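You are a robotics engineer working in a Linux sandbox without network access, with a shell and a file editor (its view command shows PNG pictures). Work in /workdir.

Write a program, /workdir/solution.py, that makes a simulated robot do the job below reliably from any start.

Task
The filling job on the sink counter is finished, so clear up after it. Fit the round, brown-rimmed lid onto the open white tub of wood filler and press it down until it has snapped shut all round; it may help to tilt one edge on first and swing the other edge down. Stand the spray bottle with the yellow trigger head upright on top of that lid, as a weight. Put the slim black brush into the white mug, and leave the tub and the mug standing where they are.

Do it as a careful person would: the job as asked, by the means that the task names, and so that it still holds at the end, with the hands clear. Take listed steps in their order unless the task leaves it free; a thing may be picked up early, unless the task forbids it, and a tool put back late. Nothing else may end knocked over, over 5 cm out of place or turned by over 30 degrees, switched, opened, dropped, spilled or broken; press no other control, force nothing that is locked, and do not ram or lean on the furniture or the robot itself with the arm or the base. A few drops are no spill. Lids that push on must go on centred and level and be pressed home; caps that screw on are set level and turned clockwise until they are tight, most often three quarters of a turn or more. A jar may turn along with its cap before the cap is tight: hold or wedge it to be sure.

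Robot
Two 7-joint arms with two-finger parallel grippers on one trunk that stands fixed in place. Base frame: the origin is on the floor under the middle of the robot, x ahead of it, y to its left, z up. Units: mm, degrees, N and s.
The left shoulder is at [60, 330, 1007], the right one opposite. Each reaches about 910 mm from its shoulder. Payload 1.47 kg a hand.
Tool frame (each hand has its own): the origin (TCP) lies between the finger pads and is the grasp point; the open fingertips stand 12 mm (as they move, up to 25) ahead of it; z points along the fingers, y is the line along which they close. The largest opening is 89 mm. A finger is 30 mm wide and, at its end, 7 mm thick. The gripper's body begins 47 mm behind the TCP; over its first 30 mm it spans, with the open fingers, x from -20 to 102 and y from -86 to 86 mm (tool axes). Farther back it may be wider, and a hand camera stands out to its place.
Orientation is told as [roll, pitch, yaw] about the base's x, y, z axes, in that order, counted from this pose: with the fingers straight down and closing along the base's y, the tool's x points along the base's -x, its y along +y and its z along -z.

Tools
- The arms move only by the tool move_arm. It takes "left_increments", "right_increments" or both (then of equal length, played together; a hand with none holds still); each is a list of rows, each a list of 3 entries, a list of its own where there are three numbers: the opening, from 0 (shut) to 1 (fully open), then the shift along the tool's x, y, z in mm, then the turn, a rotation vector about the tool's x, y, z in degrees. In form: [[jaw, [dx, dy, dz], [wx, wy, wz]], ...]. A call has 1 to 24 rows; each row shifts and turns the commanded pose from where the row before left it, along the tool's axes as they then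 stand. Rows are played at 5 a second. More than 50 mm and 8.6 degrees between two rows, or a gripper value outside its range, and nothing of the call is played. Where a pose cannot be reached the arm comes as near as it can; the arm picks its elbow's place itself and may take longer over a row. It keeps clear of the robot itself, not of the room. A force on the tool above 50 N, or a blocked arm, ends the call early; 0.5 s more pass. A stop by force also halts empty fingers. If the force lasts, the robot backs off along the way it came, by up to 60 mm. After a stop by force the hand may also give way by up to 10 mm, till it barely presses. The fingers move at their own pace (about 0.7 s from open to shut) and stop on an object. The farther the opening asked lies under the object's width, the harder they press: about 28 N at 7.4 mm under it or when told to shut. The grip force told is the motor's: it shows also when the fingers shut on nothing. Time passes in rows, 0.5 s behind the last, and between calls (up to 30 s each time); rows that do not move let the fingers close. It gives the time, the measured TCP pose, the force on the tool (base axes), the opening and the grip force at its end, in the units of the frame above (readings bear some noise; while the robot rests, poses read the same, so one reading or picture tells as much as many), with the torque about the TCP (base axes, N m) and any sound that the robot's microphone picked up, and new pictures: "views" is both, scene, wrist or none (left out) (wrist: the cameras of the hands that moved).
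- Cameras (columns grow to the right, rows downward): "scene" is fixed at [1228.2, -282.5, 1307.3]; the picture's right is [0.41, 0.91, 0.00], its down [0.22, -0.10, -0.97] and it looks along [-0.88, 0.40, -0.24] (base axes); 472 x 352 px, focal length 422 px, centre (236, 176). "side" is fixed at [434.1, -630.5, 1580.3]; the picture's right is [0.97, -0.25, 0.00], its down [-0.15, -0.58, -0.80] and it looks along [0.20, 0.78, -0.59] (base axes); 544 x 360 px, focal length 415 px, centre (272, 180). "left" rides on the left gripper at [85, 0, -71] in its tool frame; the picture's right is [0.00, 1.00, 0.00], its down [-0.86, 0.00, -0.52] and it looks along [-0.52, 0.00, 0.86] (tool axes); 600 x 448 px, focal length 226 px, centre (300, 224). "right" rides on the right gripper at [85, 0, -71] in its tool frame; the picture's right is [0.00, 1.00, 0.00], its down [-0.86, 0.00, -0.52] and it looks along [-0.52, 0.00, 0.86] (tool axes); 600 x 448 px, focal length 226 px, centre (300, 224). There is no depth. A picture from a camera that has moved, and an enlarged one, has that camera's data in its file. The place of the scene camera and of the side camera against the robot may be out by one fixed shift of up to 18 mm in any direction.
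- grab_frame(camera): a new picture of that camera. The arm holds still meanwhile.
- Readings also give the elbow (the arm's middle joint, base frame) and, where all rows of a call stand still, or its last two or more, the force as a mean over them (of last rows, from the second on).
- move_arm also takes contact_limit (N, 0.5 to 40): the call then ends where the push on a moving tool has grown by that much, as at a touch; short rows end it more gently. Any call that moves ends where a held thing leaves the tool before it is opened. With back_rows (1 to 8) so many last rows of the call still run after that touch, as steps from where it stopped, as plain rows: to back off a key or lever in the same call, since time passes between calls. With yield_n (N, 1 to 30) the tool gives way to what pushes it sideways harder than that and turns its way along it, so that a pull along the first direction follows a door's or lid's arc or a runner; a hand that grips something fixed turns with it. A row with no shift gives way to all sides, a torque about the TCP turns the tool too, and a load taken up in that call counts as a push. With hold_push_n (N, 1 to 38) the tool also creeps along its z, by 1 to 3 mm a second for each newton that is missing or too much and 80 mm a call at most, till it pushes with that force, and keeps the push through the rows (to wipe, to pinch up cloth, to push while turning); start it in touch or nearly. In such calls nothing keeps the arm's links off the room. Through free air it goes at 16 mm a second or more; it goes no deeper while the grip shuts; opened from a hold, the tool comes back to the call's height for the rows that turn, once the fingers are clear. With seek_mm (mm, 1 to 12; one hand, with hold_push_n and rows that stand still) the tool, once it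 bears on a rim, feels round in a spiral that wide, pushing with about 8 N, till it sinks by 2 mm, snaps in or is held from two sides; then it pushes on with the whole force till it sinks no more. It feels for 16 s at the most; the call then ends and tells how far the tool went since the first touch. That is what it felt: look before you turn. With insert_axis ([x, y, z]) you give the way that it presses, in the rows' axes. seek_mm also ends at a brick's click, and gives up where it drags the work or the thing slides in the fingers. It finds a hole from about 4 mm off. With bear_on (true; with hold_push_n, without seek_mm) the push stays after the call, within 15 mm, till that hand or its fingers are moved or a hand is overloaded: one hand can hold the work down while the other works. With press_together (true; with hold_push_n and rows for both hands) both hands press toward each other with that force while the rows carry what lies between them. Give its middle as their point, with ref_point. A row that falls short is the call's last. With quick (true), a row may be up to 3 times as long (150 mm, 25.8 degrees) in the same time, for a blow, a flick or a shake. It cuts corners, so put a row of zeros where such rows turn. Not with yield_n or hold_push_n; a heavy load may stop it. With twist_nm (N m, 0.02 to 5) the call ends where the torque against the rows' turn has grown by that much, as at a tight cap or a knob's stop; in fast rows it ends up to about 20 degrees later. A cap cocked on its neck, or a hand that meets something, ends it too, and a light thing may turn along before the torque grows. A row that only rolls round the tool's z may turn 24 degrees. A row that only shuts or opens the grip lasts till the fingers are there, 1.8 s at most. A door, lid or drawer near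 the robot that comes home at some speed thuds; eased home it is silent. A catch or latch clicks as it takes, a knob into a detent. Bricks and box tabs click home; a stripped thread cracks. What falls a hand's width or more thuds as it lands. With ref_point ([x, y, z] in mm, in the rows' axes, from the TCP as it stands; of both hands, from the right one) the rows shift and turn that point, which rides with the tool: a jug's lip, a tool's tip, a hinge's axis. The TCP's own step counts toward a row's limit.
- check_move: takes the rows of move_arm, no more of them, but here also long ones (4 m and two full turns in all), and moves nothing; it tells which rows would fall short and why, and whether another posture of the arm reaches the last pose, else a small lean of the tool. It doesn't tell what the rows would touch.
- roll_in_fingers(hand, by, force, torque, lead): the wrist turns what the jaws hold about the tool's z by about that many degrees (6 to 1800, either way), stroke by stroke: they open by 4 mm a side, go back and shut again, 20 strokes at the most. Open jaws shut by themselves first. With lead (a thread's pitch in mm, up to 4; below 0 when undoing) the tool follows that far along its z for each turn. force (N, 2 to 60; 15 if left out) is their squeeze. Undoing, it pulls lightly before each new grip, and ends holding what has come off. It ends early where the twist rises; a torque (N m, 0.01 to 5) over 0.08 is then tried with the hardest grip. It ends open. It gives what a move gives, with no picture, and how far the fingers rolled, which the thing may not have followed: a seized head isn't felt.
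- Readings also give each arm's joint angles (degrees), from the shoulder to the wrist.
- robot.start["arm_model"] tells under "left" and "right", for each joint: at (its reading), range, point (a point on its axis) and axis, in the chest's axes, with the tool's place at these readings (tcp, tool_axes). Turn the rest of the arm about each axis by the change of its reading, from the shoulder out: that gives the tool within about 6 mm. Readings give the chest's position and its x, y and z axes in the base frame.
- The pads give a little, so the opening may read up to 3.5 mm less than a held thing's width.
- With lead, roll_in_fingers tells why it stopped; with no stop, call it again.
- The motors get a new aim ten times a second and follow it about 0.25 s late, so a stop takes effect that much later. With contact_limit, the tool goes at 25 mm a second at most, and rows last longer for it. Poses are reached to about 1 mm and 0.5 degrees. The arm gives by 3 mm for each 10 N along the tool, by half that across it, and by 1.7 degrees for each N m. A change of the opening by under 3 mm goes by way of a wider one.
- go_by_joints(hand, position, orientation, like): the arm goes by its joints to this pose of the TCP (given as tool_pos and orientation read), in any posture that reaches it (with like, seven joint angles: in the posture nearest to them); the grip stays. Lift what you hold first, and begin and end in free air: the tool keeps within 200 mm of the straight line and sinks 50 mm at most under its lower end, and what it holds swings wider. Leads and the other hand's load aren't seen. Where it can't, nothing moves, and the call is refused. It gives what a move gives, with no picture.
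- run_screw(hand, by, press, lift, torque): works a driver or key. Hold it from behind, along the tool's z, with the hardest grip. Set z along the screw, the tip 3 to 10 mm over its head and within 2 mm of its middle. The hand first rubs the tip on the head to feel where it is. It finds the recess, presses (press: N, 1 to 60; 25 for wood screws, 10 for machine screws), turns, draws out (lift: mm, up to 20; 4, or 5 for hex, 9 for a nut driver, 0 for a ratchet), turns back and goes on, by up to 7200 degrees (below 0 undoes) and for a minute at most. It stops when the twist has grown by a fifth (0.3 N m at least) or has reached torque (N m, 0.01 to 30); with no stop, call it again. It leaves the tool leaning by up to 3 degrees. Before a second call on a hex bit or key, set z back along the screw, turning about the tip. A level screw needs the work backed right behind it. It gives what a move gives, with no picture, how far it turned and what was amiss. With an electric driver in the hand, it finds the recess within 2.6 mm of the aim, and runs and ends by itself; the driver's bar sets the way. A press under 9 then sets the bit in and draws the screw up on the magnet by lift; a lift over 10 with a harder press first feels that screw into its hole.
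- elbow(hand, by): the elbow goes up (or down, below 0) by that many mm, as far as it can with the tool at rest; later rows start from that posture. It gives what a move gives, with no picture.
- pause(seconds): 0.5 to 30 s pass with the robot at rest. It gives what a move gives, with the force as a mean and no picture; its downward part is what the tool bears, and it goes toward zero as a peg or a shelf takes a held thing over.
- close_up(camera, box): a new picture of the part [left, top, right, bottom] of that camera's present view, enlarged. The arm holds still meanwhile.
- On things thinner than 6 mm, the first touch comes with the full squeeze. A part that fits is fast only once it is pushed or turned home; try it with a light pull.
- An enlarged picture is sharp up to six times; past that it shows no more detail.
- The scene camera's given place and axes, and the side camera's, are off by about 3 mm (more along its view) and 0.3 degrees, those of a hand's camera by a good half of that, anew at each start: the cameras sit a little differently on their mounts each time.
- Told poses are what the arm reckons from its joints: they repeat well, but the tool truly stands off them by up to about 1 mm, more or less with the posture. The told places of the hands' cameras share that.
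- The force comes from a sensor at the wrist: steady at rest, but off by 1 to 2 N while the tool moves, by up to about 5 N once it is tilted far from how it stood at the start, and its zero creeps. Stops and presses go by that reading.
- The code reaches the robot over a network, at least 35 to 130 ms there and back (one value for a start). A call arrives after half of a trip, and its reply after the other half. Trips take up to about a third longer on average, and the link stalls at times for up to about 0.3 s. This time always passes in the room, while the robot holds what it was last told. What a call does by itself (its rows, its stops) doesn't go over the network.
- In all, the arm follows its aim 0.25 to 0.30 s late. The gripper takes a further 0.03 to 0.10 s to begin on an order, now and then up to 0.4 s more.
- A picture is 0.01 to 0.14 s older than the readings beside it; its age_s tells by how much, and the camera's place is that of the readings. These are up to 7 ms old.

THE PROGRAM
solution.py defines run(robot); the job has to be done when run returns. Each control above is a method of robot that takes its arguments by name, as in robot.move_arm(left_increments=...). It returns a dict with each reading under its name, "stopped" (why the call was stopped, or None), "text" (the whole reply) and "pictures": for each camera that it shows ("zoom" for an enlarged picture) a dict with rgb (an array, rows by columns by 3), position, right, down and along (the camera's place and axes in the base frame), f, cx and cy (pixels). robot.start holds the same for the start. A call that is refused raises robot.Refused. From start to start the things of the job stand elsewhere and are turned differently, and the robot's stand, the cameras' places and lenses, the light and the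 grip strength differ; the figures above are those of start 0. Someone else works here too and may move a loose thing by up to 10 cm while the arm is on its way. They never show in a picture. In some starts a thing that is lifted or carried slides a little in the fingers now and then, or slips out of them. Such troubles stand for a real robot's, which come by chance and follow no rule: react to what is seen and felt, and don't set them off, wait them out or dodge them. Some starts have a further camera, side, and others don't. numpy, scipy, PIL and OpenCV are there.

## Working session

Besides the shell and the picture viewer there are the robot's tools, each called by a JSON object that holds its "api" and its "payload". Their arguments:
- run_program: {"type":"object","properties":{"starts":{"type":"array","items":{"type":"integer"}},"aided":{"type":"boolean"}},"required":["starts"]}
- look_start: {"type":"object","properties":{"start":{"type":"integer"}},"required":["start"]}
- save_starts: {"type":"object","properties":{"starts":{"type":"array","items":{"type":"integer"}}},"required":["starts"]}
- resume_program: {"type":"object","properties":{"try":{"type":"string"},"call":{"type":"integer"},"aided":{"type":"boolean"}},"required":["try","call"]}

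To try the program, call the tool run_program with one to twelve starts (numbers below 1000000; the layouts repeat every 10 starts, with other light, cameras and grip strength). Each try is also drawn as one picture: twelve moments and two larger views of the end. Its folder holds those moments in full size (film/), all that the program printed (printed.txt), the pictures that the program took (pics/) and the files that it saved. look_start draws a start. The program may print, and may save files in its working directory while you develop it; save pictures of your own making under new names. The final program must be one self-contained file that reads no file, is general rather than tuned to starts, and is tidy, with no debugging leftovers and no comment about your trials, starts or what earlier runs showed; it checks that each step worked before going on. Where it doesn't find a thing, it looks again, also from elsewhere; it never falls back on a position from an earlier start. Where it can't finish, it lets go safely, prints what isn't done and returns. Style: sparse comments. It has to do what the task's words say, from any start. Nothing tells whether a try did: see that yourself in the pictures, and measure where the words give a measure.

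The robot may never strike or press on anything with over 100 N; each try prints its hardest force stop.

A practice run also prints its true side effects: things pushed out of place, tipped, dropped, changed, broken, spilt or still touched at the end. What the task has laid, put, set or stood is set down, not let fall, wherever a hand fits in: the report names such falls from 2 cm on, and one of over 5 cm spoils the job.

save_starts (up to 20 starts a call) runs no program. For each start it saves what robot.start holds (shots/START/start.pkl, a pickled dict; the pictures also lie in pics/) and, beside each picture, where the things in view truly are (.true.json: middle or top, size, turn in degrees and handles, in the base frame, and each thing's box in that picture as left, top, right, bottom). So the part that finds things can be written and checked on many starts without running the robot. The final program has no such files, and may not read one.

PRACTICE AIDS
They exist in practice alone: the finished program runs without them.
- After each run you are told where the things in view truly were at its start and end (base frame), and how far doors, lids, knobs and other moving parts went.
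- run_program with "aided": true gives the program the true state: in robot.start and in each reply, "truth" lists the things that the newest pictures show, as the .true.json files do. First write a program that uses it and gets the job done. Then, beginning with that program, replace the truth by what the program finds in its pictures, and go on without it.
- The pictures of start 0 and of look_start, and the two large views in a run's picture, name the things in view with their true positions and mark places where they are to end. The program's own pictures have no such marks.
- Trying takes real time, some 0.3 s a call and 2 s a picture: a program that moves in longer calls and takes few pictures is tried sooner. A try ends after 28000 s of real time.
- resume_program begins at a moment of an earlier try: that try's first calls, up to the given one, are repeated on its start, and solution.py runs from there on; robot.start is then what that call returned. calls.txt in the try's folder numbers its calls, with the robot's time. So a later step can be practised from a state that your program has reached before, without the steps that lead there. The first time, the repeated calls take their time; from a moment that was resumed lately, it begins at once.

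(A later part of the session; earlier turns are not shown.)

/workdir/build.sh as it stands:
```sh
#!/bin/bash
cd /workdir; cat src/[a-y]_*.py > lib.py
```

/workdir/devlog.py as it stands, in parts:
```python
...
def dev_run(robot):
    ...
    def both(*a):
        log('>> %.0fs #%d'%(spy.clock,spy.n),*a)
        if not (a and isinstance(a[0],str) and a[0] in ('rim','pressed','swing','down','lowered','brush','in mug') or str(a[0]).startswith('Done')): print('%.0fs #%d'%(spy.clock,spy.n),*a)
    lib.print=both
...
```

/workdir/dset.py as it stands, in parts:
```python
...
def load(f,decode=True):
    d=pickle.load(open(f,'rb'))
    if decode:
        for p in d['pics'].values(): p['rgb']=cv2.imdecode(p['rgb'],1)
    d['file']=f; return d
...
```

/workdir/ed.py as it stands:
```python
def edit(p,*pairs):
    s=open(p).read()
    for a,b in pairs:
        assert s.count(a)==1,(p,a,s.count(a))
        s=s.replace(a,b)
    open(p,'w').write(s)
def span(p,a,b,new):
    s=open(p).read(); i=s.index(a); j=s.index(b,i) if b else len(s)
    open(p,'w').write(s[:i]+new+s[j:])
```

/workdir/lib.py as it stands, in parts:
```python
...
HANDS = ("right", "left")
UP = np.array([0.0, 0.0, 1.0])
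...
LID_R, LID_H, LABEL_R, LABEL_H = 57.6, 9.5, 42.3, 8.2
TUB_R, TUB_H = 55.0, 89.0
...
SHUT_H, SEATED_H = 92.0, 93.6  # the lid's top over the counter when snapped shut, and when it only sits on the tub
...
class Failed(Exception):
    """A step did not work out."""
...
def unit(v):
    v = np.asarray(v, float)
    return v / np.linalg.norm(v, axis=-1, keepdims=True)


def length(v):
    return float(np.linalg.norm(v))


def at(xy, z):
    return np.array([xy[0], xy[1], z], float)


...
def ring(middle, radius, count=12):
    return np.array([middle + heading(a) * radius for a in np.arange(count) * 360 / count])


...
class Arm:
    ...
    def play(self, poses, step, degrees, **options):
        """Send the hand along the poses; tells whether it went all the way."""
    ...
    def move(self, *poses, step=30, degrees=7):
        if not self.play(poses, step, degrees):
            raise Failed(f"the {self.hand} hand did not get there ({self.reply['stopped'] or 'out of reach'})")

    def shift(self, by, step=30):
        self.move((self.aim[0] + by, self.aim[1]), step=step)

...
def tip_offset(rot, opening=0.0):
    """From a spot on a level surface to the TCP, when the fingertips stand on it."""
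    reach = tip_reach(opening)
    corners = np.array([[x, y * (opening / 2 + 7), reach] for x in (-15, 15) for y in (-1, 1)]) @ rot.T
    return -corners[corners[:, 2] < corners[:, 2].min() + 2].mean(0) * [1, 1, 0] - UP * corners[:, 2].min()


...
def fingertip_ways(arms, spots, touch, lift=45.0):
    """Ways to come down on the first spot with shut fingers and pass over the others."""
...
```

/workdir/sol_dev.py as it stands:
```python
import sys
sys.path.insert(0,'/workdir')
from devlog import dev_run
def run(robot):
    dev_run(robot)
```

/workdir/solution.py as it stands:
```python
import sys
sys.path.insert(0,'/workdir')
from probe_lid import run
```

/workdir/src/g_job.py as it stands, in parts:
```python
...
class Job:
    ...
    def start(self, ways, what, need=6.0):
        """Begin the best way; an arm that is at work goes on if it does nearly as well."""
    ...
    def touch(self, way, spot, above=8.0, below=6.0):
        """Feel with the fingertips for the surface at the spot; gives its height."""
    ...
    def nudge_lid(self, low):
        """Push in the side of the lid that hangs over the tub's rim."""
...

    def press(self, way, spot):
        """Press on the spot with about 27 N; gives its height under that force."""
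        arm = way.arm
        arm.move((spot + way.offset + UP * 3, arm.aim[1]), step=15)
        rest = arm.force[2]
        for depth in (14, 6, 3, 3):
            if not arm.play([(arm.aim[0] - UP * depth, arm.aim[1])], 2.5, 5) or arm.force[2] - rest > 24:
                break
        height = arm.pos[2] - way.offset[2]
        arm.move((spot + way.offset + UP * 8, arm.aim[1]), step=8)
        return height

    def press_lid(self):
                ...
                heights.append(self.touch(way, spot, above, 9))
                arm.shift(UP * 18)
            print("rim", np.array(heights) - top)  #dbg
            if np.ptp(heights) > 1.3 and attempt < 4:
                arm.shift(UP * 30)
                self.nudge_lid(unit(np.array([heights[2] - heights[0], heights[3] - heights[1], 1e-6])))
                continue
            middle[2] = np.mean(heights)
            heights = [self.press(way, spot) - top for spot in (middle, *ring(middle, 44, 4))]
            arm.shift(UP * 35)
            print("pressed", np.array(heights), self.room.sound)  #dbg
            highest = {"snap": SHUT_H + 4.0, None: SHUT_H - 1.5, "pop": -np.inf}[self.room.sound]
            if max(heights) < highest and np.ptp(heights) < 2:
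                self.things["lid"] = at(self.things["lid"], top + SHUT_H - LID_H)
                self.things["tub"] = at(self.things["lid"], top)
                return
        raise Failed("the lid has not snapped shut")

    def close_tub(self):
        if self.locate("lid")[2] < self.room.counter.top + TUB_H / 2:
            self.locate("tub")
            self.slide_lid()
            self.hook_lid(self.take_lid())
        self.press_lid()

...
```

{"api": "resume_program", "payload": {"try": "073_start134", "call": 145, "aided": true}}

```text
start 134: the program ran to its end; ended at 246 s after 56 calls; force stops 0; side effects: none; picture: runs/079_start134/film.png
truly, at the start (base frame, mm): wood filler tub middle [420.0, -569.0, 990.0], turned -90.0 degrees; spray bottle of green cleaner middle [615.0, -320.0, 1064.0], turned -90.0 degrees; lid middle [260.0, -559.0, 950.0], turned -90.0 degrees; black detail brush middle [438.0, -374.0, 949.0], turned 101.0 degrees; enamel mug middle [560.0, -524.0, 985.0], turned -90.0 degrees; spray head middle [615.0, -313.0, 1100.0], turned -90.0 degrees; spray trigger middle [615.0, -291.0, 1196.0], turned to -0.0 degrees (shut 0.0, open 18.0)
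truly, at the end (base frame, mm): wood filler tub middle [420.0, -569.0, 990.0], turned -90.0 degrees; spray bottle of green cleaner middle [615.0, -320.0, 1064.0], turned -90.0 degrees; lid middle [420.0, -569.0, 1033.0], turned -115.0 degrees; black detail brush middle [438.0, -374.0, 949.0], turned 101.0 degrees; enamel mug middle [560.0, -524.0, 985.0], turned -90.0 degrees; swing spout middle [520.0, -878.0, 1069.0], turned to 0.0 degrees (shut -35.0, open 70.0); hot tap middle [599.0, -851.0, 999.0], turned to 0.0 degrees (shut 0.0, open 85.0); spray head middle [615.0, -313.0, 1100.0], turned -90.0 degrees; spray trigger middle [615.0, -291.0, 1196.0], turned to -0.0 degrees (shut 0.0, open 18.0); cold tap middle [599.0, -953.0, 999.0], turned to 0.0 degrees (shut 0.0, open 85.0)
truly, parts that move: spray trigger turns from 0 (shut) to 18 (open) degrees: -0 at the start, -0 to -0 on the way, -0 at the end; swing spout turns from -35 (shut) to 70 (open) degrees: 0 at the start, 0 to 0 on the way, 0 at the end; hot tap turns from 0 (shut) to 85 (open) degrees: 0 at the start, 0 to 0 on the way, 0 at the end; cold tap turns from 0 (shut) to 85 (open) degrees: 0 at the start, 0 to 0 on the way, 0 at the end
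('t', 0, 44) [420.0, -525.0, 1064.8] 0.4 True  [(1034.0, 0, [1030.0, 1039.0])]
up [419.7, -524.9, 1082.1] -0.5 False  [(1034.0, 0, [1030.0, 1039.0])]
('t', 0, -44) [420.6, -612.6, 1065.0] 0.5 True  [(1035.0, 0, [1030.0, 1040.0])]
up [420.5, -612.6, 1082.2] -0.3 False  [(1034.0, 0, [1030.0, 1039.0])]
('t', -44, 0) [375.4, -569.1, 1064.7] 0.1 True  [(1034.0, 0, [1030.0, 1039.0])]
up [375.4, -568.9, 1082.3] -0.3 False  [(1034.0, 0, [1030.0, 1039.0])]
('t', 44, 0) [464.5, -569.8, 1065.1] 0.0 True  [(1035.0, 0, [1029.0, 1040.0])]
up [464.7, -569.5, 1081.7] -0.4 False  [(1034.0, 0, [1030.0, 1039.0])]
('t', 0, 44) [419.5, -525.0, 1064.8] 0.0 True  [(1034.0, 0, [1030.0, 1039.0])]
up [419.3, -524.9, 1081.9] -0.5 False  [(1034.0, 0, [1030.0, 1039.0])]
('t', 0, -44) [419.9, -613.2, 1065.2] 0.3 True  [(1035.0, 0, [1029.0, 1040.0])]
up [420.4, -612.9, 1081.9] -0.5 False  [(1034.0, 0, [1030.0, 1039.0])]
('t', -44, 0) [376.3, -568.7, 1064.7] 0.2 True  [(1034.0, 0, [1030.0, 1039.0])]
up [375.9, -568.7, 1081.5] -0.6 False  [(1034.0, 0, [1030.0, 1039.0])]
('t', 44, 0) [463.7, -569.9, 1065.4] 0.4 True  [(1035.0, 0, [1029.0, 1040.0])]
up [463.8, -568.9, 1081.9] -0.4 False  [(1034.0, 0, [1030.0, 1039.0])]
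('p', 0, 0, 0) [420.3, -570.0, 1065.0] 2.3 False  [(1034.0, 0, [1030.0, 1039.0])]
('p', 0, 0, 1) [420.4, -569.9, 1064.8] 7.2 False  [(1034.0, 0, [1030.0, 1039.0])]
('p', 0, 0, 2) [420.6, -569.8, 1064.6] 12.7 False  [(1034.0, 0, [1029.0, 1039.0])]
('p', 0, 0, 3) [420.4, -569.8, 1063.4] 15.8 False snap [(1033.0, 0, [1028.0, 1038.0])]
('p', 0, 0, 4) [420.3, -569.8, 1063.4] 19.5 False  [(1033.0, 0, [1028.0, 1038.0])]
('p', 0, 0, 5) [420.3, -569.8, 1063.3] 24.8 False  [(1033.0, 0, [1028.0, 1038.0])]
up [420.4, -569.9, 1067.8] -0.6 False  [(1033.0, 0, [1028.0, 1038.0])]
```

```bash
cd /workdir; echo '[["p",44,0,3,3],["p",0,44,3,3],["p",-44,0,3,3],["p",0,-44,3,3],["p",44,0,4,3.5],["p",0,44,4,3.5],["p",-44,0,4,3.5],["p",0,-44,4,3.5]]' > arg.json
```

```text
(no output)
```

{"api": "resume_program", "payload": {"try": "073_start134", "call": 145, "aided": true}}

```text
start 134: the program ran to its end; ended at 242 s after 81 calls; force stops 0; side effects: none; picture: runs/080_start134/film.png
truly, at the start (base frame, mm): wood filler tub middle [420.0, -569.0, 990.0], turned -90.0 degrees; spray bottle of green cleaner middle [615.0, -320.0, 1064.0], turned -90.0 degrees; lid middle [260.0, -559.0, 950.0], turned -90.0 degrees; black detail brush middle [438.0, -374.0, 949.0], turned 101.0 degrees; enamel mug middle [560.0, -524.0, 985.0], turned -90.0 degrees; spray head middle [615.0, -313.0, 1100.0], turned -90.0 degrees; spray trigger middle [615.0, -291.0, 1196.0], turned to -0.0 degrees (shut 0.0, open 18.0)
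truly, at the end (base frame, mm): wood filler tub middle [420.0, -569.0, 990.0], turned -90.0 degrees; spray bottle of green cleaner middle [615.0, -320.0, 1064.0], turned -90.0 degrees; lid middle [420.0, -569.0, 1033.0], turned -114.0 degrees; black detail brush middle [438.0, -374.0, 949.0], turned 101.0 degrees; enamel mug middle [560.0, -524.0, 985.0], turned -90.0 degrees; swing spout middle [520.0, -878.0, 1069.0], turned to 0.0 degrees (shut -35.0, open 70.0); hot tap middle [599.0, -851.0, 999.0], turned to 0.0 degrees (shut 0.0, open 85.0); spray head middle [615.0, -313.0, 1100.0], turned -90.0 degrees; cold tap middle [599.0, -953.0, 999.0], turned to 0.0 degrees (shut 0.0, open 85.0); spray trigger middle [615.0, -291.0, 1196.0], turned to -0.0 degrees (shut 0.0, open 18.0)
truly, parts that move: spray trigger turns from 0 (shut) to 18 (open) degrees: -0 at the start, -0 to -0 on the way, -0 at the end; swing spout turns from -35 (shut) to 70 (open) degrees: 0 at the start, 0 to 0 on the way, 0 at the end; hot tap turns from 0 (shut) to 85 (open) degrees: 0 at the start, 0 to 0 on the way, 0 at the end; cold tap turns from 0 (shut) to 85 (open) degrees: 0 at the start, 0 to 0 on the way, 0 at the end
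420.5, -525.0, 1064.0] 4.8 False  [(1034.0, 1, [1028.0, 1040.0])]
('p', 0, 44, 2) [420.7, -524.9, 1063.5] 8.8 False  [(1034.0, 2, [1028.0, 1041.0])]
up [420.7, -525.1, 1076.2] -0.5 False  [(1034.0, 0, [1030.0, 1039.0])]
('p', -44, 0, 0) [375.9, -569.1, 1064.9] 0.0 False  [(1034.0, 0, [1030.0, 1039.0])]
('p', -44, 0, 1) [376.0, -569.0, 1064.4] 4.9 False  [(1035.0, 1, [1029.0, 1040.0])]
('p', -44, 0, 2) [376.0, -568.9, 1063.1] 8.8 False  [(1034.0, 1, [1028.0, 1041.0])]
up [375.6, -568.9, 1076.9] -0.1 False  [(1034.0, 0, [1030.0, 1039.0])]
('p', 0, -44, 0) [420.6, -612.7, 1065.0] 1.5 False  [(1035.0, 0, [1029.0, 1040.0])]
('p', 0, -44, 1) [420.8, -612.7, 1064.1] 4.8 False  [(1034.0, 1, [1028.0, 1040.0])]
('p', 0, -44, 2) [420.8, -612.6, 1063.6] 8.7 False  [(1034.0, 2, [1028.0, 1041.0])]
up [420.4, -612.7, 1076.3] -0.3 False  [(1034.0, 0, [1030.0, 1039.0])]
('p', 44, 0, 0) [464.1, -568.9, 1065.0] 1.9 False  [(1035.0, 0, [1029.0, 1040.0])]
('p', 44, 0, 1) [463.9, -569.1, 1064.6] 7.5 False  [(1034.0, 1, [1029.0, 1040.0])]
('p', 44, 0, 2) [463.9, -568.6, 1063.6] 11.6 False  [(1034.0, 1, [1027.0, 1040.0])]
('p', 44, 0, 3) [463.6, -569.0, 1063.3] 18.0 False snap [(1033.0, 0, [1028.0, 1039.0])]
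up [463.6, -569.3, 1071.4] -0.4 False  [(1033.0, 0, [1028.0, 1038.0])]
('p', 0, 44, 0) [420.0, -525.0, 1064.6] -0.4 False  [(1033.0, 0, [1028.0, 1038.0])]
('p', 0, 44, 1) [420.1, -524.9, 1063.6] 4.2 False  [(1033.0, 0, [1028.0, 1038.0])]
('p', 0, 44, 2) [420.1, -524.9, 1063.4] 10.6 False  [(1033.0, 0, [1028.0, 1038.0])]
('p', 0, 44, 3) [420.1, -524.9, 1063.3] 15.9 False  [(1033.0, 0, [1028.0, 1038.0])]
up [420.0, -525.0, 1073.0] -0.8 False  [(1033.0, 0, [1028.0, 1038.0])]
('p', -44, 0, 0) [376.0, -568.8, 1063.8] 0.4 False  [(1033.0, 0, [1028.0, 1038.0])]
('p', -44, 0, 1) [375.9, -568.8, 1063.5] 7.1 False  [(1033.0, 0, [1028.0, 1038.0])]
('p', -44, 0, 2) [375.8, -568.7, 1063.4] 12.5 False  [(1033.0, 0, [1028.0, 1038.0])]
('p', -44, 0, 3) [375.8, -568.7, 1063.3] 17.5 False  [(1033.0, 0, [1028.0, 1038.0])]
up [375.9, -568.4, 1071.1] -0.4 False  [(1033.0, 0, [1028.0, 1038.0])]
('p', 0, -44, 0) [420.1, -613.3, 1063.9] -0.4 False  [(1033.0, 0, [1028.0, 1038.0])]
('p', 0, -44, 1) [420.1, -613.3, 1063.7] 5.1 False  [(1033.0, 0, [1028.0, 1038.0])]
('p', 0, -44, 2) [420.1, -613.3, 1063.5] 11.9 False  [(1033.0, 0, [1028.0, 1038.0])]
('p', 0, -44, 3) [420.0, -613.3, 1063.4] 17.2 False  [(1033.0, 0, [1028.0, 1038.0])]
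up [420.0, -613.3, 1071.0] -0.6 False  [(1033.0, 0, [1028.0, 1038.0])]
```

```bash
cd /workdir; cat runs/080_start134/printed.txt
```

```text
('p', 44, 0, 0) [464.5, -569.2, 1065.0] 2.0 False  [(1035.0, 0, [1029.0, 1040.0])]
('p', 44, 0, 1) [464.6, -568.9, 1064.4] 6.6 False  [(1034.0, 1, [1029.0, 1040.0])]
('p', 44, 0, 2) [464.6, -568.6, 1063.5] 9.6 False  [(1034.0, 1, [1028.0, 1040.0])]
up [463.8, -569.0, 1076.5] -0.6 False  [(1034.0, 0, [1030.0, 1039.0])]
('p', 0, 44, 0) [420.5, -525.1, 1065.0] 0.8 False  [(1034.0, 0, [1030.0, 1039.0])]
('p', 0, 44, 1) [420.5, -525.0, 1064.0] 4.8 False  [(1034.0, 1, [1028.0, 1040.0])]
('p', 0, 44, 2) [420.7, -524.9, 1063.5] 8.8 False  [(1034.0, 2, [1028.0, 1041.0])]
up [420.7, -525.1, 1076.2] -0.5 False  [(1034.0, 0, [1030.0, 1039.0])]
('p', -44, 0, 0) [375.9, -569.1, 1064.9] 0.0 False  [(1034.0, 0, [1030.0, 1039.0])]
('p', -44, 0, 1) [376.0, -569.0, 1064.4] 4.9 False  [(1035.0, 1, [1029.0, 1040.0])]
('p', -44, 0, 2) [376.0, -568.9, 1063.1] 8.8 False  [(1034.0, 1, [1028.0, 1041.0])]
up [375.6, -568.9, 1076.9] -0.1 False  [(1034.0, 0, [1030.0, 1039.0])]
('p', 0, -44, 0) [420.6, -612.7, 1065.0] 1.5 False  [(1035.0, 0, [1029.0, 1040.0])]
('p', 0, -44, 1) [420.8, -612.7, 1064.1] 4.8 False  [(1034.0, 1, [1028.0, 1040.0])]
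('p', 0, -44, 2) [420.8, -612.6, 1063.6] 8.7 False  [(1034.0, 2, [1028.0, 1041.0])]
up [420.4, -612.7, 1076.3] -0.3 False  [(1034.0, 0, [1030.0, 1039.0])]
('p', 44, 0, 0) [464.1, -568.9, 1065.0] 1.9 False  [(1035.0, 0, [1029.0, 1040.0])]
('p', 44, 0, 1) [463.9, -569.1, 1064.6] 7.5 False  [(1034.0, 1, [1029.0, 1040.0])]
('p', 44, 0, 2) [463.9, -568.6, 1063.6] 11.6 False  [(1034.0, 1, [1027.0, 1040.0])]
('p', 44, 0, 3) [463.6, -569.0, 1063.3] 18.0 False snap [(1033.0, 0, [1028.0, 1039.0])]
up [463.6, -569.3, 1071.4] -0.4 False  [(1033.0, 0, [1028.0, 1038.0])]
('p', 0, 44, 0) [420.0, -525.0, 1064.6] -0.4 False  [(1033.0, 0, [1028.0, 1038.0])]
('p', 0, 44, 1) [420.1, -524.9, 1063.6] 4.2 False  [(1033.0, 0, [1028.0, 1038.0])]
('p', 0, 44, 2) [420.1, -524.9, 1063.4] 10.6 False  [(1033.0, 0, [1028.0, 1038.0])]
('p', 0, 44, 3) [420.1, -524.9, 1063.3] 15.9 False  [(1033.0, 0, [1028.0, 1038.0])]
up [420.0, -525.0, 1073.0] -0.8 False  [(1033.0, 0, [1028.0, 1038.0])]
('p', -44, 0, 0) [376.0, -568.8, 1063.8] 0.4 False  [(1033.0, 0, [1028.0, 1038.0])]
('p', -44, 0, 1) [375.9, -568.8, 1063.5] 7.1 False  [(1033.0, 0, [1028.0, 1038.0])]
('p', -44, 0, 2) [375.8, -568.7, 1063.4] 12.5 False  [(1033.0, 0, [1028.0, 1038.0])]
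('p', -44, 0, 3) [375.8, -568.7, 1063.3] 17.5 False  [(1033.0, 0, [1028.0, 1038.0])]
up [375.9, -568.4, 1071.1] -0.4 False  [(1033.0, 0, [1028.0, 1038.0])]
('p', 0, -44, 0) [420.1, -613.3, 1063.9] -0.4 False  [(1033.0, 0, [1028.0, 1038.0])]
('p', 0, -44, 1) [420.1, -613.3, 1063.7] 5.1 False  [(1033.0, 0, [1028.0, 1038.0])]
('p', 0, -44, 2) [420.1, -613.3, 1063.5] 11.9 False  [(1033.0, 0, [1028.0, 1038.0])]
('p', 0, -44, 3) [420.0, -613.3, 1063.4] 17.2 False  [(1033.0, 0, [1028.0, 1038.0])]
up [420.0, -613.3, 1071.0] -0.6 False  [(1033.0, 0, [1028.0, 1038.0])]
```

```bash
cd /workdir; cat > probe_lid.py <<'P'
import json
from lib import *
def run(robot):
    plan=json.load(open('/workdir/arg.json'))
    def TT():
        t={}
        for c in ('scene','left','right'):
            rep=robot.grab_frame(camera=c)
            t.update({t['name']:t for t in rep.get('truth') or []})
            if 'lid' in t and 'wood filler tub' in t: break
        return t
    def T():
        t=TT()
        return (np.array(t['lid']['centre'])-t['wood filler tub']['centre']).tolist(),t['lid']['tilt'],t['lid']['foot_top_z']
    r=robot.pause(seconds=.5); t=TT(); c=np.array(t['lid']['centre'])
    h=min(HANDS,key=lambda h:length(r[h+'_tool_pos']-c))
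    def show(r,l=''):
        print(l,r[h+'_tool_pos'][2],r[h+'_ft_force'],r['text'].partition('heard:')[2][:20].strip(),T())
    def mv(rows,**k): return robot.move_arm(**{h+'_increments':rows},**k)
    R=Rotation.from_euler('xyz',r[h+'_orientation'],degrees=True).as_matrix()@np.diag([-1,1,-1.])
    off=tip_offset(R); show(r,'start')
    def rows(d,n): return [[0,(R.T@np.array(d,float)/n).tolist(),[0,0,0]]]*n
    for kind,x,y,*more in plan:
        d=at(c+[x,y,0],1046)+off-r[h+'_tool_pos']
        r=mv(rows(at(d,0),4)+rows(UP*d[2],4))
        r=mv(rows(-UP*12,8),contact_limit=2); show(r,'touch')
        for i in range(more[0]):
            r=mv(rows(-UP*more[1],2)); show(r,('p',x,y,i))
        r=mv(rows(UP*30,4)); show(r,'up')
P
echo '[["p",0,0,4,4]]' > arg.json
```

```text
(no output)
```

{"api": "resume_program", "payload": {"try": "073_start139", "call": 132, "aided": true}}

```text
start 139: the program ran to its end; ended at 167 s after 16 calls; force stops 0; side effects: none; picture: runs/081_start139/film.png
truly, at the start (base frame, mm): wood filler tub middle [625.0, -143.0, 990.0], turned 166.0 degrees; spray bottle of green cleaner middle [578.0, 181.0, 1064.0], turned -45.0 degrees; lid middle [496.0, -240.0, 950.0], turned -45.0 degrees; black detail brush middle [570.0, 19.0, 949.0], turned 65.0 degrees; enamel mug middle [728.0, 4.0, 985.0], turned 118.0 degrees; spray trigger middle [557.0, 201.0, 1196.0], turned to -0.0 degrees (shut 0.0, open 18.0); spray head middle [572.0, 186.0, 1100.0], turned -45.0 degrees
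truly, at the end (base frame, mm): wood filler tub middle [622.0, -142.0, 990.0], turned 165.0 degrees; spray bottle of green cleaner middle [578.0, 181.0, 1064.0], turned -45.0 degrees; lid middle [623.0, -142.0, 1037.0], turned -44.0 degrees; black detail brush middle [570.0, 19.0, 949.0], turned 65.0 degrees; enamel mug middle [728.0, 4.0, 985.0], turned 118.0 degrees; spray head middle [572.0, 186.0, 1100.0], turned -45.0 degrees; spray trigger middle [557.0, 201.0, 1196.0], turned to -0.0 degrees (shut 0.0, open 18.0); swing spout middle [954.0, -288.0, 1069.0], turned to 0.0 degrees (shut -35.0, open 70.0); hot tap middle [990.0, -213.0, 999.0], turned to 0.0 degrees (shut 0.0, open 85.0)
truly, parts that move: spray trigger turns from 0 (shut) to 18 (open) degrees: -0 at the start, -0 to -0 on the way, -0 at the end; swing spout turns from -35 (shut) to 70 (open) degrees: 0 at the start, 0 to 0 on the way, 0 at the end; hot tap turns from 0 (shut) to 85 (open) degrees: 0 at the start, 0 to 0 on the way, 0 at the end
start 1109.3 [-0.8, -0.3, 0.7]  ([1.0, 0.0, 47.0], 3, [1028.0, 1046.0])
touch 1065.6 [-0.8, 0.2, 1.2]  ([1.0, 0.0, 47.0], 3, [1028.0, 1046.0])
('p', 0, 0, 0) 1065.1 [-1.1, 0.5, 4.2]  ([1.0, 0.0, 47.0], 3, [1028.0, 1046.0])
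('p', 0, 0, 1) 1064.7 [-1.6, 1.0, 6.8]  ([2.0, 0.0, 47.0], 3, [1028.0, 1046.0])
('p', 0, 0, 2) 1064.2 [-1.8, 1.1, 10.2]  ([2.0, -1.0, 47.0], 3, [1028.0, 1046.0])
('p', 0, 0, 3) 1063.3 [-2.3, 1.4, 12.8]  ([2.0, -1.0, 46.0], 4, [1026.0, 1047.0])
up 1079.6 [-0.7, -0.1, 0.8]  ([1.0, 0.0, 47.0], 3, [1028.0, 1046.0])
```

{"api": "resume_program", "payload": {"try": "073_start133", "call": 135, "aided": true}}

```text
start 133: the program ran to its end; ended at 179 s after 16 calls; force stops 0; side effects: none; picture: runs/082_start133/film.png
truly, at the start (base frame, mm): wood filler tub middle [624.0, -172.0, 990.0], turned 120.0 degrees; spray bottle of green cleaner middle [572.0, 175.0, 1064.0], turned -45.0 degrees; lid middle [490.0, -245.0, 950.0], turned -45.0 degrees; black detail brush middle [549.0, 35.0, 949.0], turned -92.0 degrees; enamel mug middle [740.0, -36.0, 985.0], turned 87.0 degrees; spray trigger middle [552.0, 195.0, 1196.0], turned to -0.0 degrees (shut 0.0, open 18.0); spray head middle [567.0, 180.0, 1100.0], turned -45.0 degrees
truly, at the end (base frame, mm): wood filler tub middle [623.0, -172.0, 990.0], turned 120.0 degrees; spray bottle of green cleaner middle [572.0, 175.0, 1064.0], turned -45.0 degrees; lid middle [625.0, -172.0, 1037.0], turned -44.0 degrees; black detail brush middle [549.0, 35.0, 949.0], turned -92.0 degrees; enamel mug middle [740.0, -36.0, 985.0], turned 87.0 degrees; spray trigger middle [552.0, 195.0, 1196.0], turned to -0.0 degrees (shut 0.0, open 18.0); spray head middle [567.0, 180.0, 1100.0], turned -45.0 degrees; swing spout middle [953.0, -288.0, 1069.0], turned to 0.0 degrees (shut -35.0, open 70.0); hot tap middle [990.0, -213.0, 999.0], turned to 0.0 degrees (shut 0.0, open 85.0)
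truly, parts that move: spray trigger turns from 0 (shut) to 18 (open) degrees: -0 at the start, -0 to -0 on the way, -0 at the end; swing spout turns from -35 (shut) to 70 (open) degrees: 0 at the start, 0 to 0 on the way, 0 at the end; hot tap turns from 0 (shut) to 85 (open) degrees: 0 at the start, 0 to 0 on the way, 0 at the end; cold tap turns from 0 (shut) to 85 (open) degrees: 0 at the start, 0 to 0 on the way, 0 at the end
start 1111.4 [0.2, 0.2, 0.2]  ([2.0, 0.0, 47.0], 4, [1027.0, 1048.0])
touch 1069.4 [0.2, -0.1, 1.1]  ([2.0, 0.0, 47.0], 4, [1027.0, 1048.0])
('p', 0, 0, 0) 1068.8 [-0.1, -0.5, 6.2]  ([2.0, 0.0, 47.0], 4, [1027.0, 1048.0])
('p', 0, 0, 1) 1068.6 [-0.7, -0.1, 10.5]  ([2.0, 0.0, 47.0], 4, [1026.0, 1048.0])
('p', 0, 0, 2) 1068.3 [0.4, 0.0, 15.8]  ([3.0, 0.0, 47.0], 5, [1026.0, 1048.0])
('p', 0, 0, 3) 1067.9 [-3.3, -2.3, 21.1]  ([3.0, 0.0, 46.0], 4, [1026.0, 1047.0])
up 1083.4 [-0.3, 0.3, 0.1]  ([2.0, 0.0, 47.0], 4, [1026.0, 1047.0])
```

{"api": "resume_program", "payload": {"try": "073_start131", "call": 136, "aided": true}}

```text
start 131: the program ran to its end; ended at 178 s after 16 calls; force stops 0; side effects: none; picture: runs/083_start131/film.png
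truly, at the start (base frame, mm): wood filler tub middle [685.0, -175.0, 990.0], turned -144.0 degrees; spray bottle of green cleaner middle [617.0, 182.0, 1064.0], turned -45.0 degrees; lid middle [535.0, -238.0, 950.0], turned -45.0 degrees; black detail brush middle [571.0, -26.0, 949.0], turned 65.0 degrees; enamel mug middle [723.0, -1.0, 985.0], turned -45.0 degrees; spray trigger middle [597.0, 202.0, 1196.0], turned to -0.0 degrees (shut 0.0, open 18.0); spray head middle [612.0, 187.0, 1100.0], turned -45.0 degrees
truly, at the end (base frame, mm): wood filler tub middle [682.0, -173.0, 990.0], turned -143.0 degrees; spray bottle of green cleaner middle [617.0, 182.0, 1064.0], turned -45.0 degrees; lid middle [682.0, -173.0, 1033.0], turned -46.0 degrees; black detail brush middle [571.0, -26.0, 949.0], turned 65.0 degrees; enamel mug middle [723.0, -1.0, 985.0], turned -45.0 degrees; spray trigger middle [597.0, 202.0, 1196.0], turned to -0.0 degrees (shut 0.0, open 18.0); swing spout middle [989.0, -323.0, 1069.0], turned to 0.0 degrees (shut -35.0, open 70.0); spray head middle [612.0, 187.0, 1100.0], turned -45.0 degrees; hot tap middle [1026.0, -248.0, 999.0], turned to 0.0 degrees (shut 0.0, open 85.0); cold tap middle [1098.0, -321.0, 999.0], turned to 0.0 degrees (shut 0.0, open 85.0)
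truly, parts that move: spray trigger turns from 0 (shut) to 18 (open) degrees: -0 at the start, -0 to -0 on the way, -0 at the end; swing spout turns from -35 (shut) to 70 (open) degrees: 0 at the start, 0 to 0 on the way, 0 at the end; hot tap turns from 0 (shut) to 85 (open) degrees: 0 at the start, 0 to 0 on the way, 0 at the end; cold tap turns from 0 (shut) to 85 (open) degrees: 0 at the start, 0 to 0 on the way, 0 at the end
start 1110.3 [-0.1, -0.1, -0.2]  ([1.0, 0.0, 47.0], 4, [1027.0, 1047.0])
touch 1064.0 [-0.2, -0.1, 0.8]  ([0.0, 0.0, 44.0], 0, [1030.0, 1039.0])
('p', 0, 0, 0) 1063.5 [-0.4, 0.0, 4.7]  ([1.0, 0.0, 44.0], 0, [1030.0, 1039.0])
('p', 0, 0, 1) 1062.9 [-1.8, -0.4, 7.9]  ([1.0, 0.0, 44.0], 0, [1029.0, 1039.0])
('p', 0, 0, 2) 1062.6 [-3.4, -0.6, 12.2]  ([1.0, 0.0, 44.0], 0, [1029.0, 1039.0])
('p', 0, 0, 3) 1061.5 [-5.0, -1.1, 15.3] snap ([0.0, 0.0, 43.0], 0, [1028.0, 1038.0])
up 1077.6 [-0.1, 0.0, -0.2]  ([0.0, 0.0, 43.0], 0, [1028.0, 1038.0])
```

```bash
cd /workdir; python - <<'P'
from ed import *
span('src/g_job.py','    def press(self, way, spot):','    def close_tub(self):','''    def press(self, way, spot, force=24.0):
        """Press on the spot with a little over this force; gives its height under it."""
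        arm = way.arm
        arm.move((spot + way.offset + UP * 3, arm.aim[1]), step=15)
        rest, depth = arm.force[2], 3 + force / 2.2
        for _ in range(5):
            if not arm.play([(arm.aim[0] - UP * depth, arm.aim[1])], 2.5, 5) or arm.force[2] - rest > force:
                break
            depth = np.clip((force + rest - arm.force[2]) / 1.5, 3, 6)
        height = arm.pos[2] - way.offset[2]
        arm.move((spot + way.offset + UP * 8, arm.aim[1]), step=8)
        return height

    def feel_slope(self, way, middle):
        """How much higher the lid's rim is on one side than on the other, as a level vector towards the low side."""
        heights = []
        for spot in ring(middle, 44, 4):
            way.arm.move((at(way.arm.aim[0], middle[2] + way.offset[2] + 14), way.arm.aim[1]))
            heights.append(self.touch(way, spot, 14, 12))
        way.arm.shift(UP * 18)
        print("rim", np.array(heights) - self.room.counter.top)  #dbg
        return np.array([heights[2] - heights[0], heights[3] - heights[1], 0])

    def press_lid(self):
        """Centre the lid on the tub and press it until it has snapped shut all round."""
        top = self.room.counter.top
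        for attempt in range(6):
            middle = self.things["lid"] + UP * LID_H
            way = self.start(fingertip_ways(self.arms, [middle, *ring(middle, 44, 4)], ["lid", "tub"]), "the lid on the tub")
            drift = self.drift("lid")
            if self.things["lid"][2] < top + TUB_H / 2:
                raise Failed("the lid has come off the tub")
            if length(drift) > 15:
                continue
            if self.room.low_side is not None and length((self.things["lid"] - self.things["tub"])[:2]) > 4 and attempt < 4:
                self.nudge_lid(self.room.low_side)
                continue
            middle = at(middle + drift, top + SEATED_H)
            middle[2] = self.touch(way, middle, 16, 9)
            self.press(way, middle, 19)
            print("middle", middle[2] - top, self.room.sound)  #dbg
            slope = np.zeros(3) if self.room.sound == "snap" else self.feel_slope(way, middle)
            if length(slope) > 1.4 and attempt < 4:
                way.arm.shift(UP * 30)
                self.nudge_lid(unit(slope))
                continue
            heights = [self.press(way, spot) - top for spot in (*ring(middle, 44, 4), middle)]
            way.arm.shift(UP * 35)
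            print("pressed", np.array(heights), self.room.sound)  #dbg
            highest = {"snap": SHUT_H + 4.0, None: SHUT_H - 1.5, "pop": -np.inf}[self.room.sound]
            if max(heights) < highest and np.ptp(heights) < 2:
                self.things["lid"] = at(self.things["lid"], top + SHUT_H - LID_H)
                self.things["tub"] = at(self.things["lid"], top)
                return
        raise Failed("the lid has not snapped shut")

''')
P
cat ed.py; grep -n "def close_tub" -B3 -A6 src/g_job.py; sed -i "s/('rim','pressed',/('rim','middle','pressed',/" devlog.py; grep -h "rim \[" runs/0[67]*/log.txt | awk '{$1=$2=$3="";print}' | tr -d '[]' | python -c "
import sys,numpy as np
for l in sys.stdin:
    h=np.array(l.split()[1:],float)
    if len(h)==4:
        s=np.hypot(h[2]-h[0],h[3]-h[1])
        if s>0.8 or np.ptp(h)>1.0: print(h,round(s,1),round(np.ptp(h),1))
" | sort -t']' -k2 -n | head -70
```

```text
def edit(p,*pairs):
    s=open(p).read()
    for a,b in pairs:
        assert s.count(a)==1,(p,a,s.count(a))
        s=s.replace(a,b)
    open(p,'w').write(s)
def span(p,a,b,new):
    s=open(p).read(); i=s.index(a); j=s.index(b,i) if b else len(s)
    open(p,'w').write(s[:i]+new+s[j:])
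284-                return
285-        raise Failed("the lid has not snapped shut")
286-
287:    def close_tub(self):
288-        if self.locate("lid")[2] < self.room.counter.top + TUB_H / 2:
289-            self.locate("tub")
290-            self.slide_lid()
291-            self.hook_lid(self.take_lid())
292-        self.press_lid()
293-
[92.4 92.6 92.2 91.8] 0.8 0.8
[92.5 92.7 92.4 91.9] 0.8 0.8
[93.9 94.  93.2 94.3] 0.8 1.1
[91.6 91.9 92.3 92.4] 0.9 0.8
[95.7 95.1 95.  95.6] 0.9 0.7
[91.2 91.4 92.1 91.9] 1.0 0.9
[92.  92.5 91.5 91.6] 1.0 1.0
[91.9 93.2 93.2 92.9] 1.3 1.3
[92.9 93.4 92.2 92.3] 1.3 1.2
[92.1 94.4 92.8 93. ] 1.6 2.3
[92.1 94.9 91.9 92.1] 2.8 3.0
[92.8 96.5 92.9 92.9] 3.6 3.7
[93.7 97.4 93.3 92.9] 4.5 4.5
[92.5 95.6 97.6 94.7] 5.2 5.1
[92.1 96.1 96.6 92.2] 6.0 4.5
[92.4 96.4 97.1 92.3] 6.2 4.8
[92.7 97.1 97.7 92.1] 7.1 5.6
```

```bash
cd /workdir; python - <<'P'
from ed import *
edit('src/g_job.py',('for spot in (*ring(middle, 44, 4), middle)]','for spot in (middle, *ring(middle, 44, 4))]'))
P
./build.sh; cp sol_dev.py solution.py; echo 0.3 > noside.txt
```

```text
(no output)
```

{"api": "run_program", "payload": {"starts": [134,204,139,133,141,143,144,149], "aided": true}}

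```text
start 134: the program ran to its end; ended at 323 s after 323 calls; force stops 0; side effects: none; picture: runs/084_start134/film.png
truly, at the start (base frame, mm): wood filler tub middle [420.0, -569.0, 990.0], turned -90.0 degrees; spray bottle of green cleaner middle [615.0, -320.0, 1064.0], turned -90.0 degrees; lid middle [260.0, -559.0, 950.0], turned -90.0 degrees; black detail brush middle [438.0, -374.0, 949.0], turned 101.0 degrees; enamel mug middle [560.0, -524.0, 985.0], turned -90.0 degrees; spray head middle [615.0, -313.0, 1100.0], turned -90.0 degrees; spray trigger middle [615.0, -291.0, 1196.0], turned to -0.0 degrees (shut 0.0, open 18.0)
truly, at the end (base frame, mm): wood filler tub middle [420.0, -568.0, 990.0], turned -90.0 degrees; spray bottle of green cleaner middle [422.0, -566.0, 1158.0], turned -89.0 degrees; lid middle [420.0, -568.0, 1034.0], turned -115.0 degrees; black detail brush middle [562.0, -537.0, 1013.0], turned 88.0 degrees; enamel mug middle [560.0, -524.0, 985.0], turned -90.0 degrees; spray trigger middle [421.0, -537.0, 1290.0], turned to -0.0 degrees (shut 0.0, open 18.0); spray head middle [422.0, -559.0, 1195.0], turned -89.0 degrees
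truly, parts that move: spray trigger turns from 0 (shut) to 18 (open) degrees: -0 at the start, -0 to -0 on the way, -0 at the end; swing spout turns from -35 (shut) to 70 (open) degrees: 0 at the start, 0 to 0 on the way, 0 at the end; hot tap turns from 0 (shut) to 85 (open) degrees: 0 at the start, 0 to 0 on the way, 0 at the end; cold tap turns from 0 (shut) to 85 (open) degrees: 0 at the start, 0 to 0 on the way, 0 at the end
end 321s 323 calls

start 204: the program ran to its end; ended at 318 s after 322 calls; force stops 0; side effects: none; picture: runs/084_start204/film.png
truly, at the start (base frame, mm): wood filler tub middle [420.0, -569.0, 990.0], turned -90.0 degrees; spray bottle of green cleaner middle [615.0, -320.0, 1064.0], turned -90.0 degrees; lid middle [260.0, -559.0, 950.0], turned -90.0 degrees; black detail brush middle [438.0, -374.0, 949.0], turned 101.0 degrees; enamel mug middle [560.0, -524.0, 985.0], turned -90.0 degrees; spray trigger middle [615.0, -291.0, 1196.0], turned to -0.0 degrees (shut 0.0, open 18.0); spray head middle [615.0, -313.0, 1100.0], turned -90.0 degrees
truly, at the end (base frame, mm): wood filler tub middle [421.0, -569.0, 990.0], turned -90.0 degrees; spray bottle of green cleaner middle [421.0, -566.0, 1158.0], turned -95.0 degrees; lid middle [421.0, -568.0, 1034.0], turned -116.0 degrees; black detail brush middle [566.0, -526.0, 1005.0], turned 86.0 degrees; enamel mug middle [560.0, -524.0, 985.0], turned -90.0 degrees; spray trigger middle [424.0, -538.0, 1290.0], turned to -0.0 degrees (shut 0.0, open 18.0); spray head middle [422.0, -559.0, 1195.0], turned -95.0 degrees
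truly, parts that move: spray trigger turns from 0 (shut) to 18 (open) degrees: -0 at the start, -0 to -0 on the way, -0 at the end; swing spout turns from -35 (shut) to 70 (open) degrees: 0 at the start, 0 to 0 on the way, 0 at the end; hot tap turns from 0 (shut) to 85 (open) degrees: 0 at the start, 0 to 0 on the way, 0 at the end; cold tap turns from 0 (shut) to 85 (open) degrees: 0 at the start, 0 to 0 on the way, 0 at the end
end 316s 322 calls

start 139: the program ran to its end; ended at 340 s after 339 calls; force stops 0; side effects: none; picture: runs/084_start139/film.png
truly, at the start (base frame, mm): wood filler tub middle [625.0, -143.0, 990.0], turned 166.0 degrees; spray bottle of green cleaner middle [578.0, 181.0, 1064.0], turned -45.0 degrees; lid middle [496.0, -240.0, 950.0], turned -45.0 degrees; black detail brush middle [570.0, 19.0, 949.0], turned 65.0 degrees; enamel mug middle [728.0, 4.0, 985.0], turned 118.0 degrees; spray trigger middle [557.0, 201.0, 1196.0], turned to -0.0 degrees (shut 0.0, open 18.0); spray head middle [572.0, 186.0, 1100.0], turned -45.0 degrees
truly, at the end (base frame, mm): wood filler tub middle [623.0, -143.0, 990.0], turned 166.0 degrees; spray bottle of green cleaner middle [627.0, -140.0, 1157.0], turned -49.0 degrees; lid middle [623.0, -143.0, 1033.0], turned -43.0 degrees; black detail brush middle [763.0, -3.0, 1012.0], turned 178.0 degrees; enamel mug middle [728.0, 3.0, 985.0], turned 118.0 degrees; spray trigger middle [608.0, -118.0, 1289.0], turned to -0.0 degrees (shut 0.0, open 18.0); spray head middle [622.0, -134.0, 1193.0], turned -49.0 degrees
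truly, parts that move: spray trigger turns from 0 (shut) to 18 (open) degrees: -0 at the start, -0 to -0 on the way, -0 at the end; swing spout turns from -35 (shut) to 70 (open) degrees: 0 at the start, 0 to 0 on the way, 0 at the end; hot tap turns from 0 (shut) to 85 (open) degrees: 0 at the start, 0 to 0 on the way, 0 at the end; cold tap turns from 0 (shut) to 85 (open) degrees: 0 at the start, 0 to 0 on the way, 0 at the end
end 339s 339 calls

start 133: the program ran to its end; ended at 343 s after 327 calls; force stops 0; side effects: none; picture: runs/084_start133/film.png
truly, at the start (base frame, mm): wood filler tub middle [624.0, -172.0, 990.0], turned 120.0 degrees; spray bottle of green cleaner middle [572.0, 175.0, 1064.0], turned -45.0 degrees; lid middle [490.0, -245.0, 950.0], turned -45.0 degrees; black detail brush middle [549.0, 35.0, 949.0], turned -92.0 degrees; enamel mug middle [740.0, -36.0, 985.0], turned 87.0 degrees; spray trigger middle [552.0, 195.0, 1196.0], turned to -0.0 degrees (shut 0.0, open 18.0); spray head middle [567.0, 180.0, 1100.0], turned -45.0 degrees
truly, at the end (base frame, mm): wood filler tub middle [624.0, -171.0, 990.0], turned 120.0 degrees; spray bottle of green cleaner middle [622.0, -170.0, 1157.0], turned -52.0 degrees; lid middle [624.0, -171.0, 1033.0], turned -43.0 degrees; black detail brush middle [754.0, -44.0, 1004.0], turned -164.0 degrees; enamel mug middle [740.0, -36.0, 985.0], turned 87.0 degrees; spray trigger middle [604.0, -147.0, 1289.0], turned to -0.0 degrees (shut 0.0, open 18.0); spray head middle [618.0, -164.0, 1193.0], turned -52.0 degrees
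truly, parts that move: spray trigger turns from 0 (shut) to 18 (open) degrees: -0 at the start, -0 to -0 on the way, -0 at the end; swing spout turns from -35 (shut) to 70 (open) degrees: 0 at the start, 0 to 0 on the way, 0 at the end; hot tap turns from 0 (shut) to 85 (open) degrees: 0 at the start, 0 to 0 on the way, 0 at the end; cold tap turns from 0 (shut) to 85 (open) degrees: 0 at the start, 0 to 0 on the way, 0 at the end
end 341s 327 calls

start 141: the program ran to its end; ended at 448 s after 378 calls; force stops 0; side effects: none; picture: runs/084_start141/film.png
truly, at the start (base frame, mm): wood filler tub middle [685.0, -174.0, 990.0], turned -143.0 degrees; spray bottle of green cleaner middle [617.0, 182.0, 1064.0], turned -45.0 degrees; lid middle [535.0, -238.0, 950.0], turned -45.0 degrees; black detail brush middle [571.0, -26.0, 949.0], turned 65.0 degrees; enamel mug middle [723.0, -1.0, 985.0], turned -45.0 degrees; spray trigger middle [597.0, 202.0, 1196.0], turned to -0.0 degrees (shut 0.0, open 18.0); spray head middle [612.0, 187.0, 1100.0], turned -45.0 degrees
truly, at the end (base frame, mm): wood filler tub middle [681.0, -173.0, 990.0], turned -143.0 degrees; spray bottle of green cleaner middle [684.0, -171.0, 1157.0], turned -54.0 degrees; lid middle [681.0, -173.0, 1033.0], turned -46.0 degrees; black detail brush middle [685.0, 14.0, 1015.0], turned 15.0 degrees; enamel mug middle [723.0, -1.0, 985.0], turned -45.0 degrees; spray trigger middle [666.0, -147.0, 1289.0], turned to -0.0 degrees (shut 0.0, open 18.0); spray head middle [679.0, -165.0, 1193.0], turned -54.0 degrees
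truly, parts that move: spray trigger turns from 0 (shut) to 18 (open) degrees: -0 at the start, -0 to -0 on the way, -0 at the end; swing spout turns from -35 (shut) to 70 (open) degrees: 0 at the start, 0 to 0 on the way, 0 at the end; hot tap turns from 0 (shut) to 85 (open) degrees: 0 at the start, 0 to 0 on the way, 0 at the end; cold tap turns from 0 (shut) to 85 (open) degrees: 0 at the start, 0 to 0 on the way, 0 at the end
NO SIDE
378s #304 the brush did not come between the fingers
end 445s 378 calls

start 143: the program ran to its end; ended at 330 s after 314 calls; force stops 0; side effects: none; picture: runs/084_start143/film.png
truly, at the start (base frame, mm): wood filler tub middle [624.0, -172.0, 990.0], turned 120.0 degrees; spray bottle of green cleaner middle [572.0, 175.0, 1064.0], turned -45.0 degrees; lid middle [490.0, -245.0, 950.0], turned -45.0 degrees; black detail brush middle [549.0, 35.0, 949.0], turned -92.0 degrees; enamel mug middle [740.0, -36.0, 985.0], turned 87.0 degrees; spray trigger middle [552.0, 195.0, 1196.0], turned to -0.0 degrees (shut 0.0, open 18.0); spray head middle [567.0, 180.0, 1100.0], turned -45.0 degrees
truly, at the end (base frame, mm): wood filler tub middle [621.0, -170.0, 990.0], turned 119.0 degrees; spray bottle of green cleaner middle [626.0, -171.0, 1158.0], turned -52.0 degrees; lid middle [621.0, -170.0, 1034.0], turned -42.0 degrees; black detail brush middle [757.0, -28.0, 1014.0], turned -120.0 degrees; enamel mug middle [740.0, -36.0, 985.0], turned 87.0 degrees; spray trigger middle [608.0, -148.0, 1290.0], turned to -0.0 degrees (shut 0.0, open 18.0); spray head middle [622.0, -165.0, 1195.0], turned -52.0 degrees
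truly, parts that move: spray trigger turns from 0 (shut) to 18 (open) degrees: -0 at the start, -0 to -0 on the way, -0 at the end; swing spout turns from -35 (shut) to 70 (open) degrees: 0 at the start, 0 to 0 on the way, 0 at the end; hot tap turns from 0 (shut) to 85 (open) degrees: 0 at the start, 0 to 0 on the way, 0 at the end; cold tap turns from 0 (shut) to 85 (open) degrees: 0 at the start, 0 to 0 on the way, 0 at the end
end 329s 314 calls

start 144: the program ran to its end; ended at 330 s after 326 calls; force stops 0; side effects: none; picture: runs/084_start144/film.png
truly, at the start (base frame, mm): wood filler tub middle [420.0, -569.0, 990.0], turned -90.0 degrees; spray bottle of green cleaner middle [615.0, -320.0, 1064.0], turned -90.0 degrees; lid middle [260.0, -559.0, 950.0], turned -90.0 degrees; black detail brush middle [438.0, -374.0, 949.0], turned 101.0 degrees; enamel mug middle [560.0, -524.0, 985.0], turned -90.0 degrees; spray head middle [615.0, -312.0, 1100.0], turned -90.0 degrees; spray trigger middle [615.0, -291.0, 1196.0], turned to -0.0 degrees (shut 0.0, open 18.0)
truly, at the end (base frame, mm): wood filler tub middle [422.0, -568.0, 990.0], turned -90.0 degrees; spray bottle of green cleaner middle [420.0, -567.0, 1158.0], turned -94.0 degrees; lid middle [422.0, -568.0, 1034.0], turned -115.0 degrees; black detail brush middle [564.0, -524.0, 1004.0], turned 91.0 degrees; enamel mug middle [560.0, -524.0, 985.0], turned -90.0 degrees; spray trigger middle [422.0, -538.0, 1290.0], turned to -0.0 degrees (shut 0.0, open 18.0); spray head middle [421.0, -559.0, 1195.0], turned -94.0 degrees
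truly, parts that move: spray trigger turns from 0 (shut) to 18 (open) degrees: -0 at the start, -0 to -0 on the way, -0 at the end; swing spout turns from -35 (shut) to 70 (open) degrees: 0 at the start, 0 to 0 on the way, 0 at the end; hot tap turns from 0 (shut) to 85 (open) degrees: 0 at the start, 0 to 0 on the way, 0 at the end; cold tap turns from 0 (shut) to 85 (open) degrees: 0 at the start, 0 to 0 on the way, 0 at the end
end 328s 326 calls

start 149: the program ran to its end; ended at 409 s after 391 calls; force stops 0; side effects: none; picture: runs/084_start149/film.png
truly, at the start (base frame, mm): wood filler tub middle [625.0, -143.0, 990.0], turned 166.0 degrees; spray bottle of green cleaner middle [578.0, 181.0, 1064.0], turned -45.0 degrees; lid middle [496.0, -240.0, 950.0], turned -45.0 degrees; black detail brush middle [570.0, 19.0, 949.0], turned 65.0 degrees; enamel mug middle [728.0, 4.0, 985.0], turned 118.0 degrees; spray trigger middle [557.0, 201.0, 1196.0], turned to -0.0 degrees (shut 0.0, open 18.0); spray head middle [572.0, 186.0, 1100.0], turned -45.0 degrees
truly, at the end (base frame, mm): wood filler tub middle [627.0, -141.0, 990.0], turned 166.0 degrees; spray bottle of green cleaner middle [627.0, -140.0, 1157.0], turned -48.0 degrees; lid middle [627.0, -141.0, 1033.0], turned -43.0 degrees; black detail brush middle [753.0, -7.0, 1005.0], turned 166.0 degrees; enamel mug middle [728.0, 4.0, 985.0], turned 118.0 degrees; spray trigger middle [608.0, -119.0, 1289.0], turned to -0.0 degrees (shut 0.0, open 18.0); spray head middle [622.0, -135.0, 1193.0], turned -48.0 degrees
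truly, parts that move: spray trigger turns from 0 (shut) to 18 (open) degrees: -0 at the start, -0 to -0 on the way, -0 at the end; swing spout turns from -35 (shut) to 70 (open) degrees: 0 at the start, 0 to 0 on the way, 0 at the end; hot tap turns from 0 (shut) to 85 (open) degrees: 0 at the start, 0 to 0 on the way, 0 at the end; cold tap turns from 0 (shut) to 85 (open) degrees: 0 at the start, 0 to 0 on the way, 0 at the end
end 407s 391 calls
```

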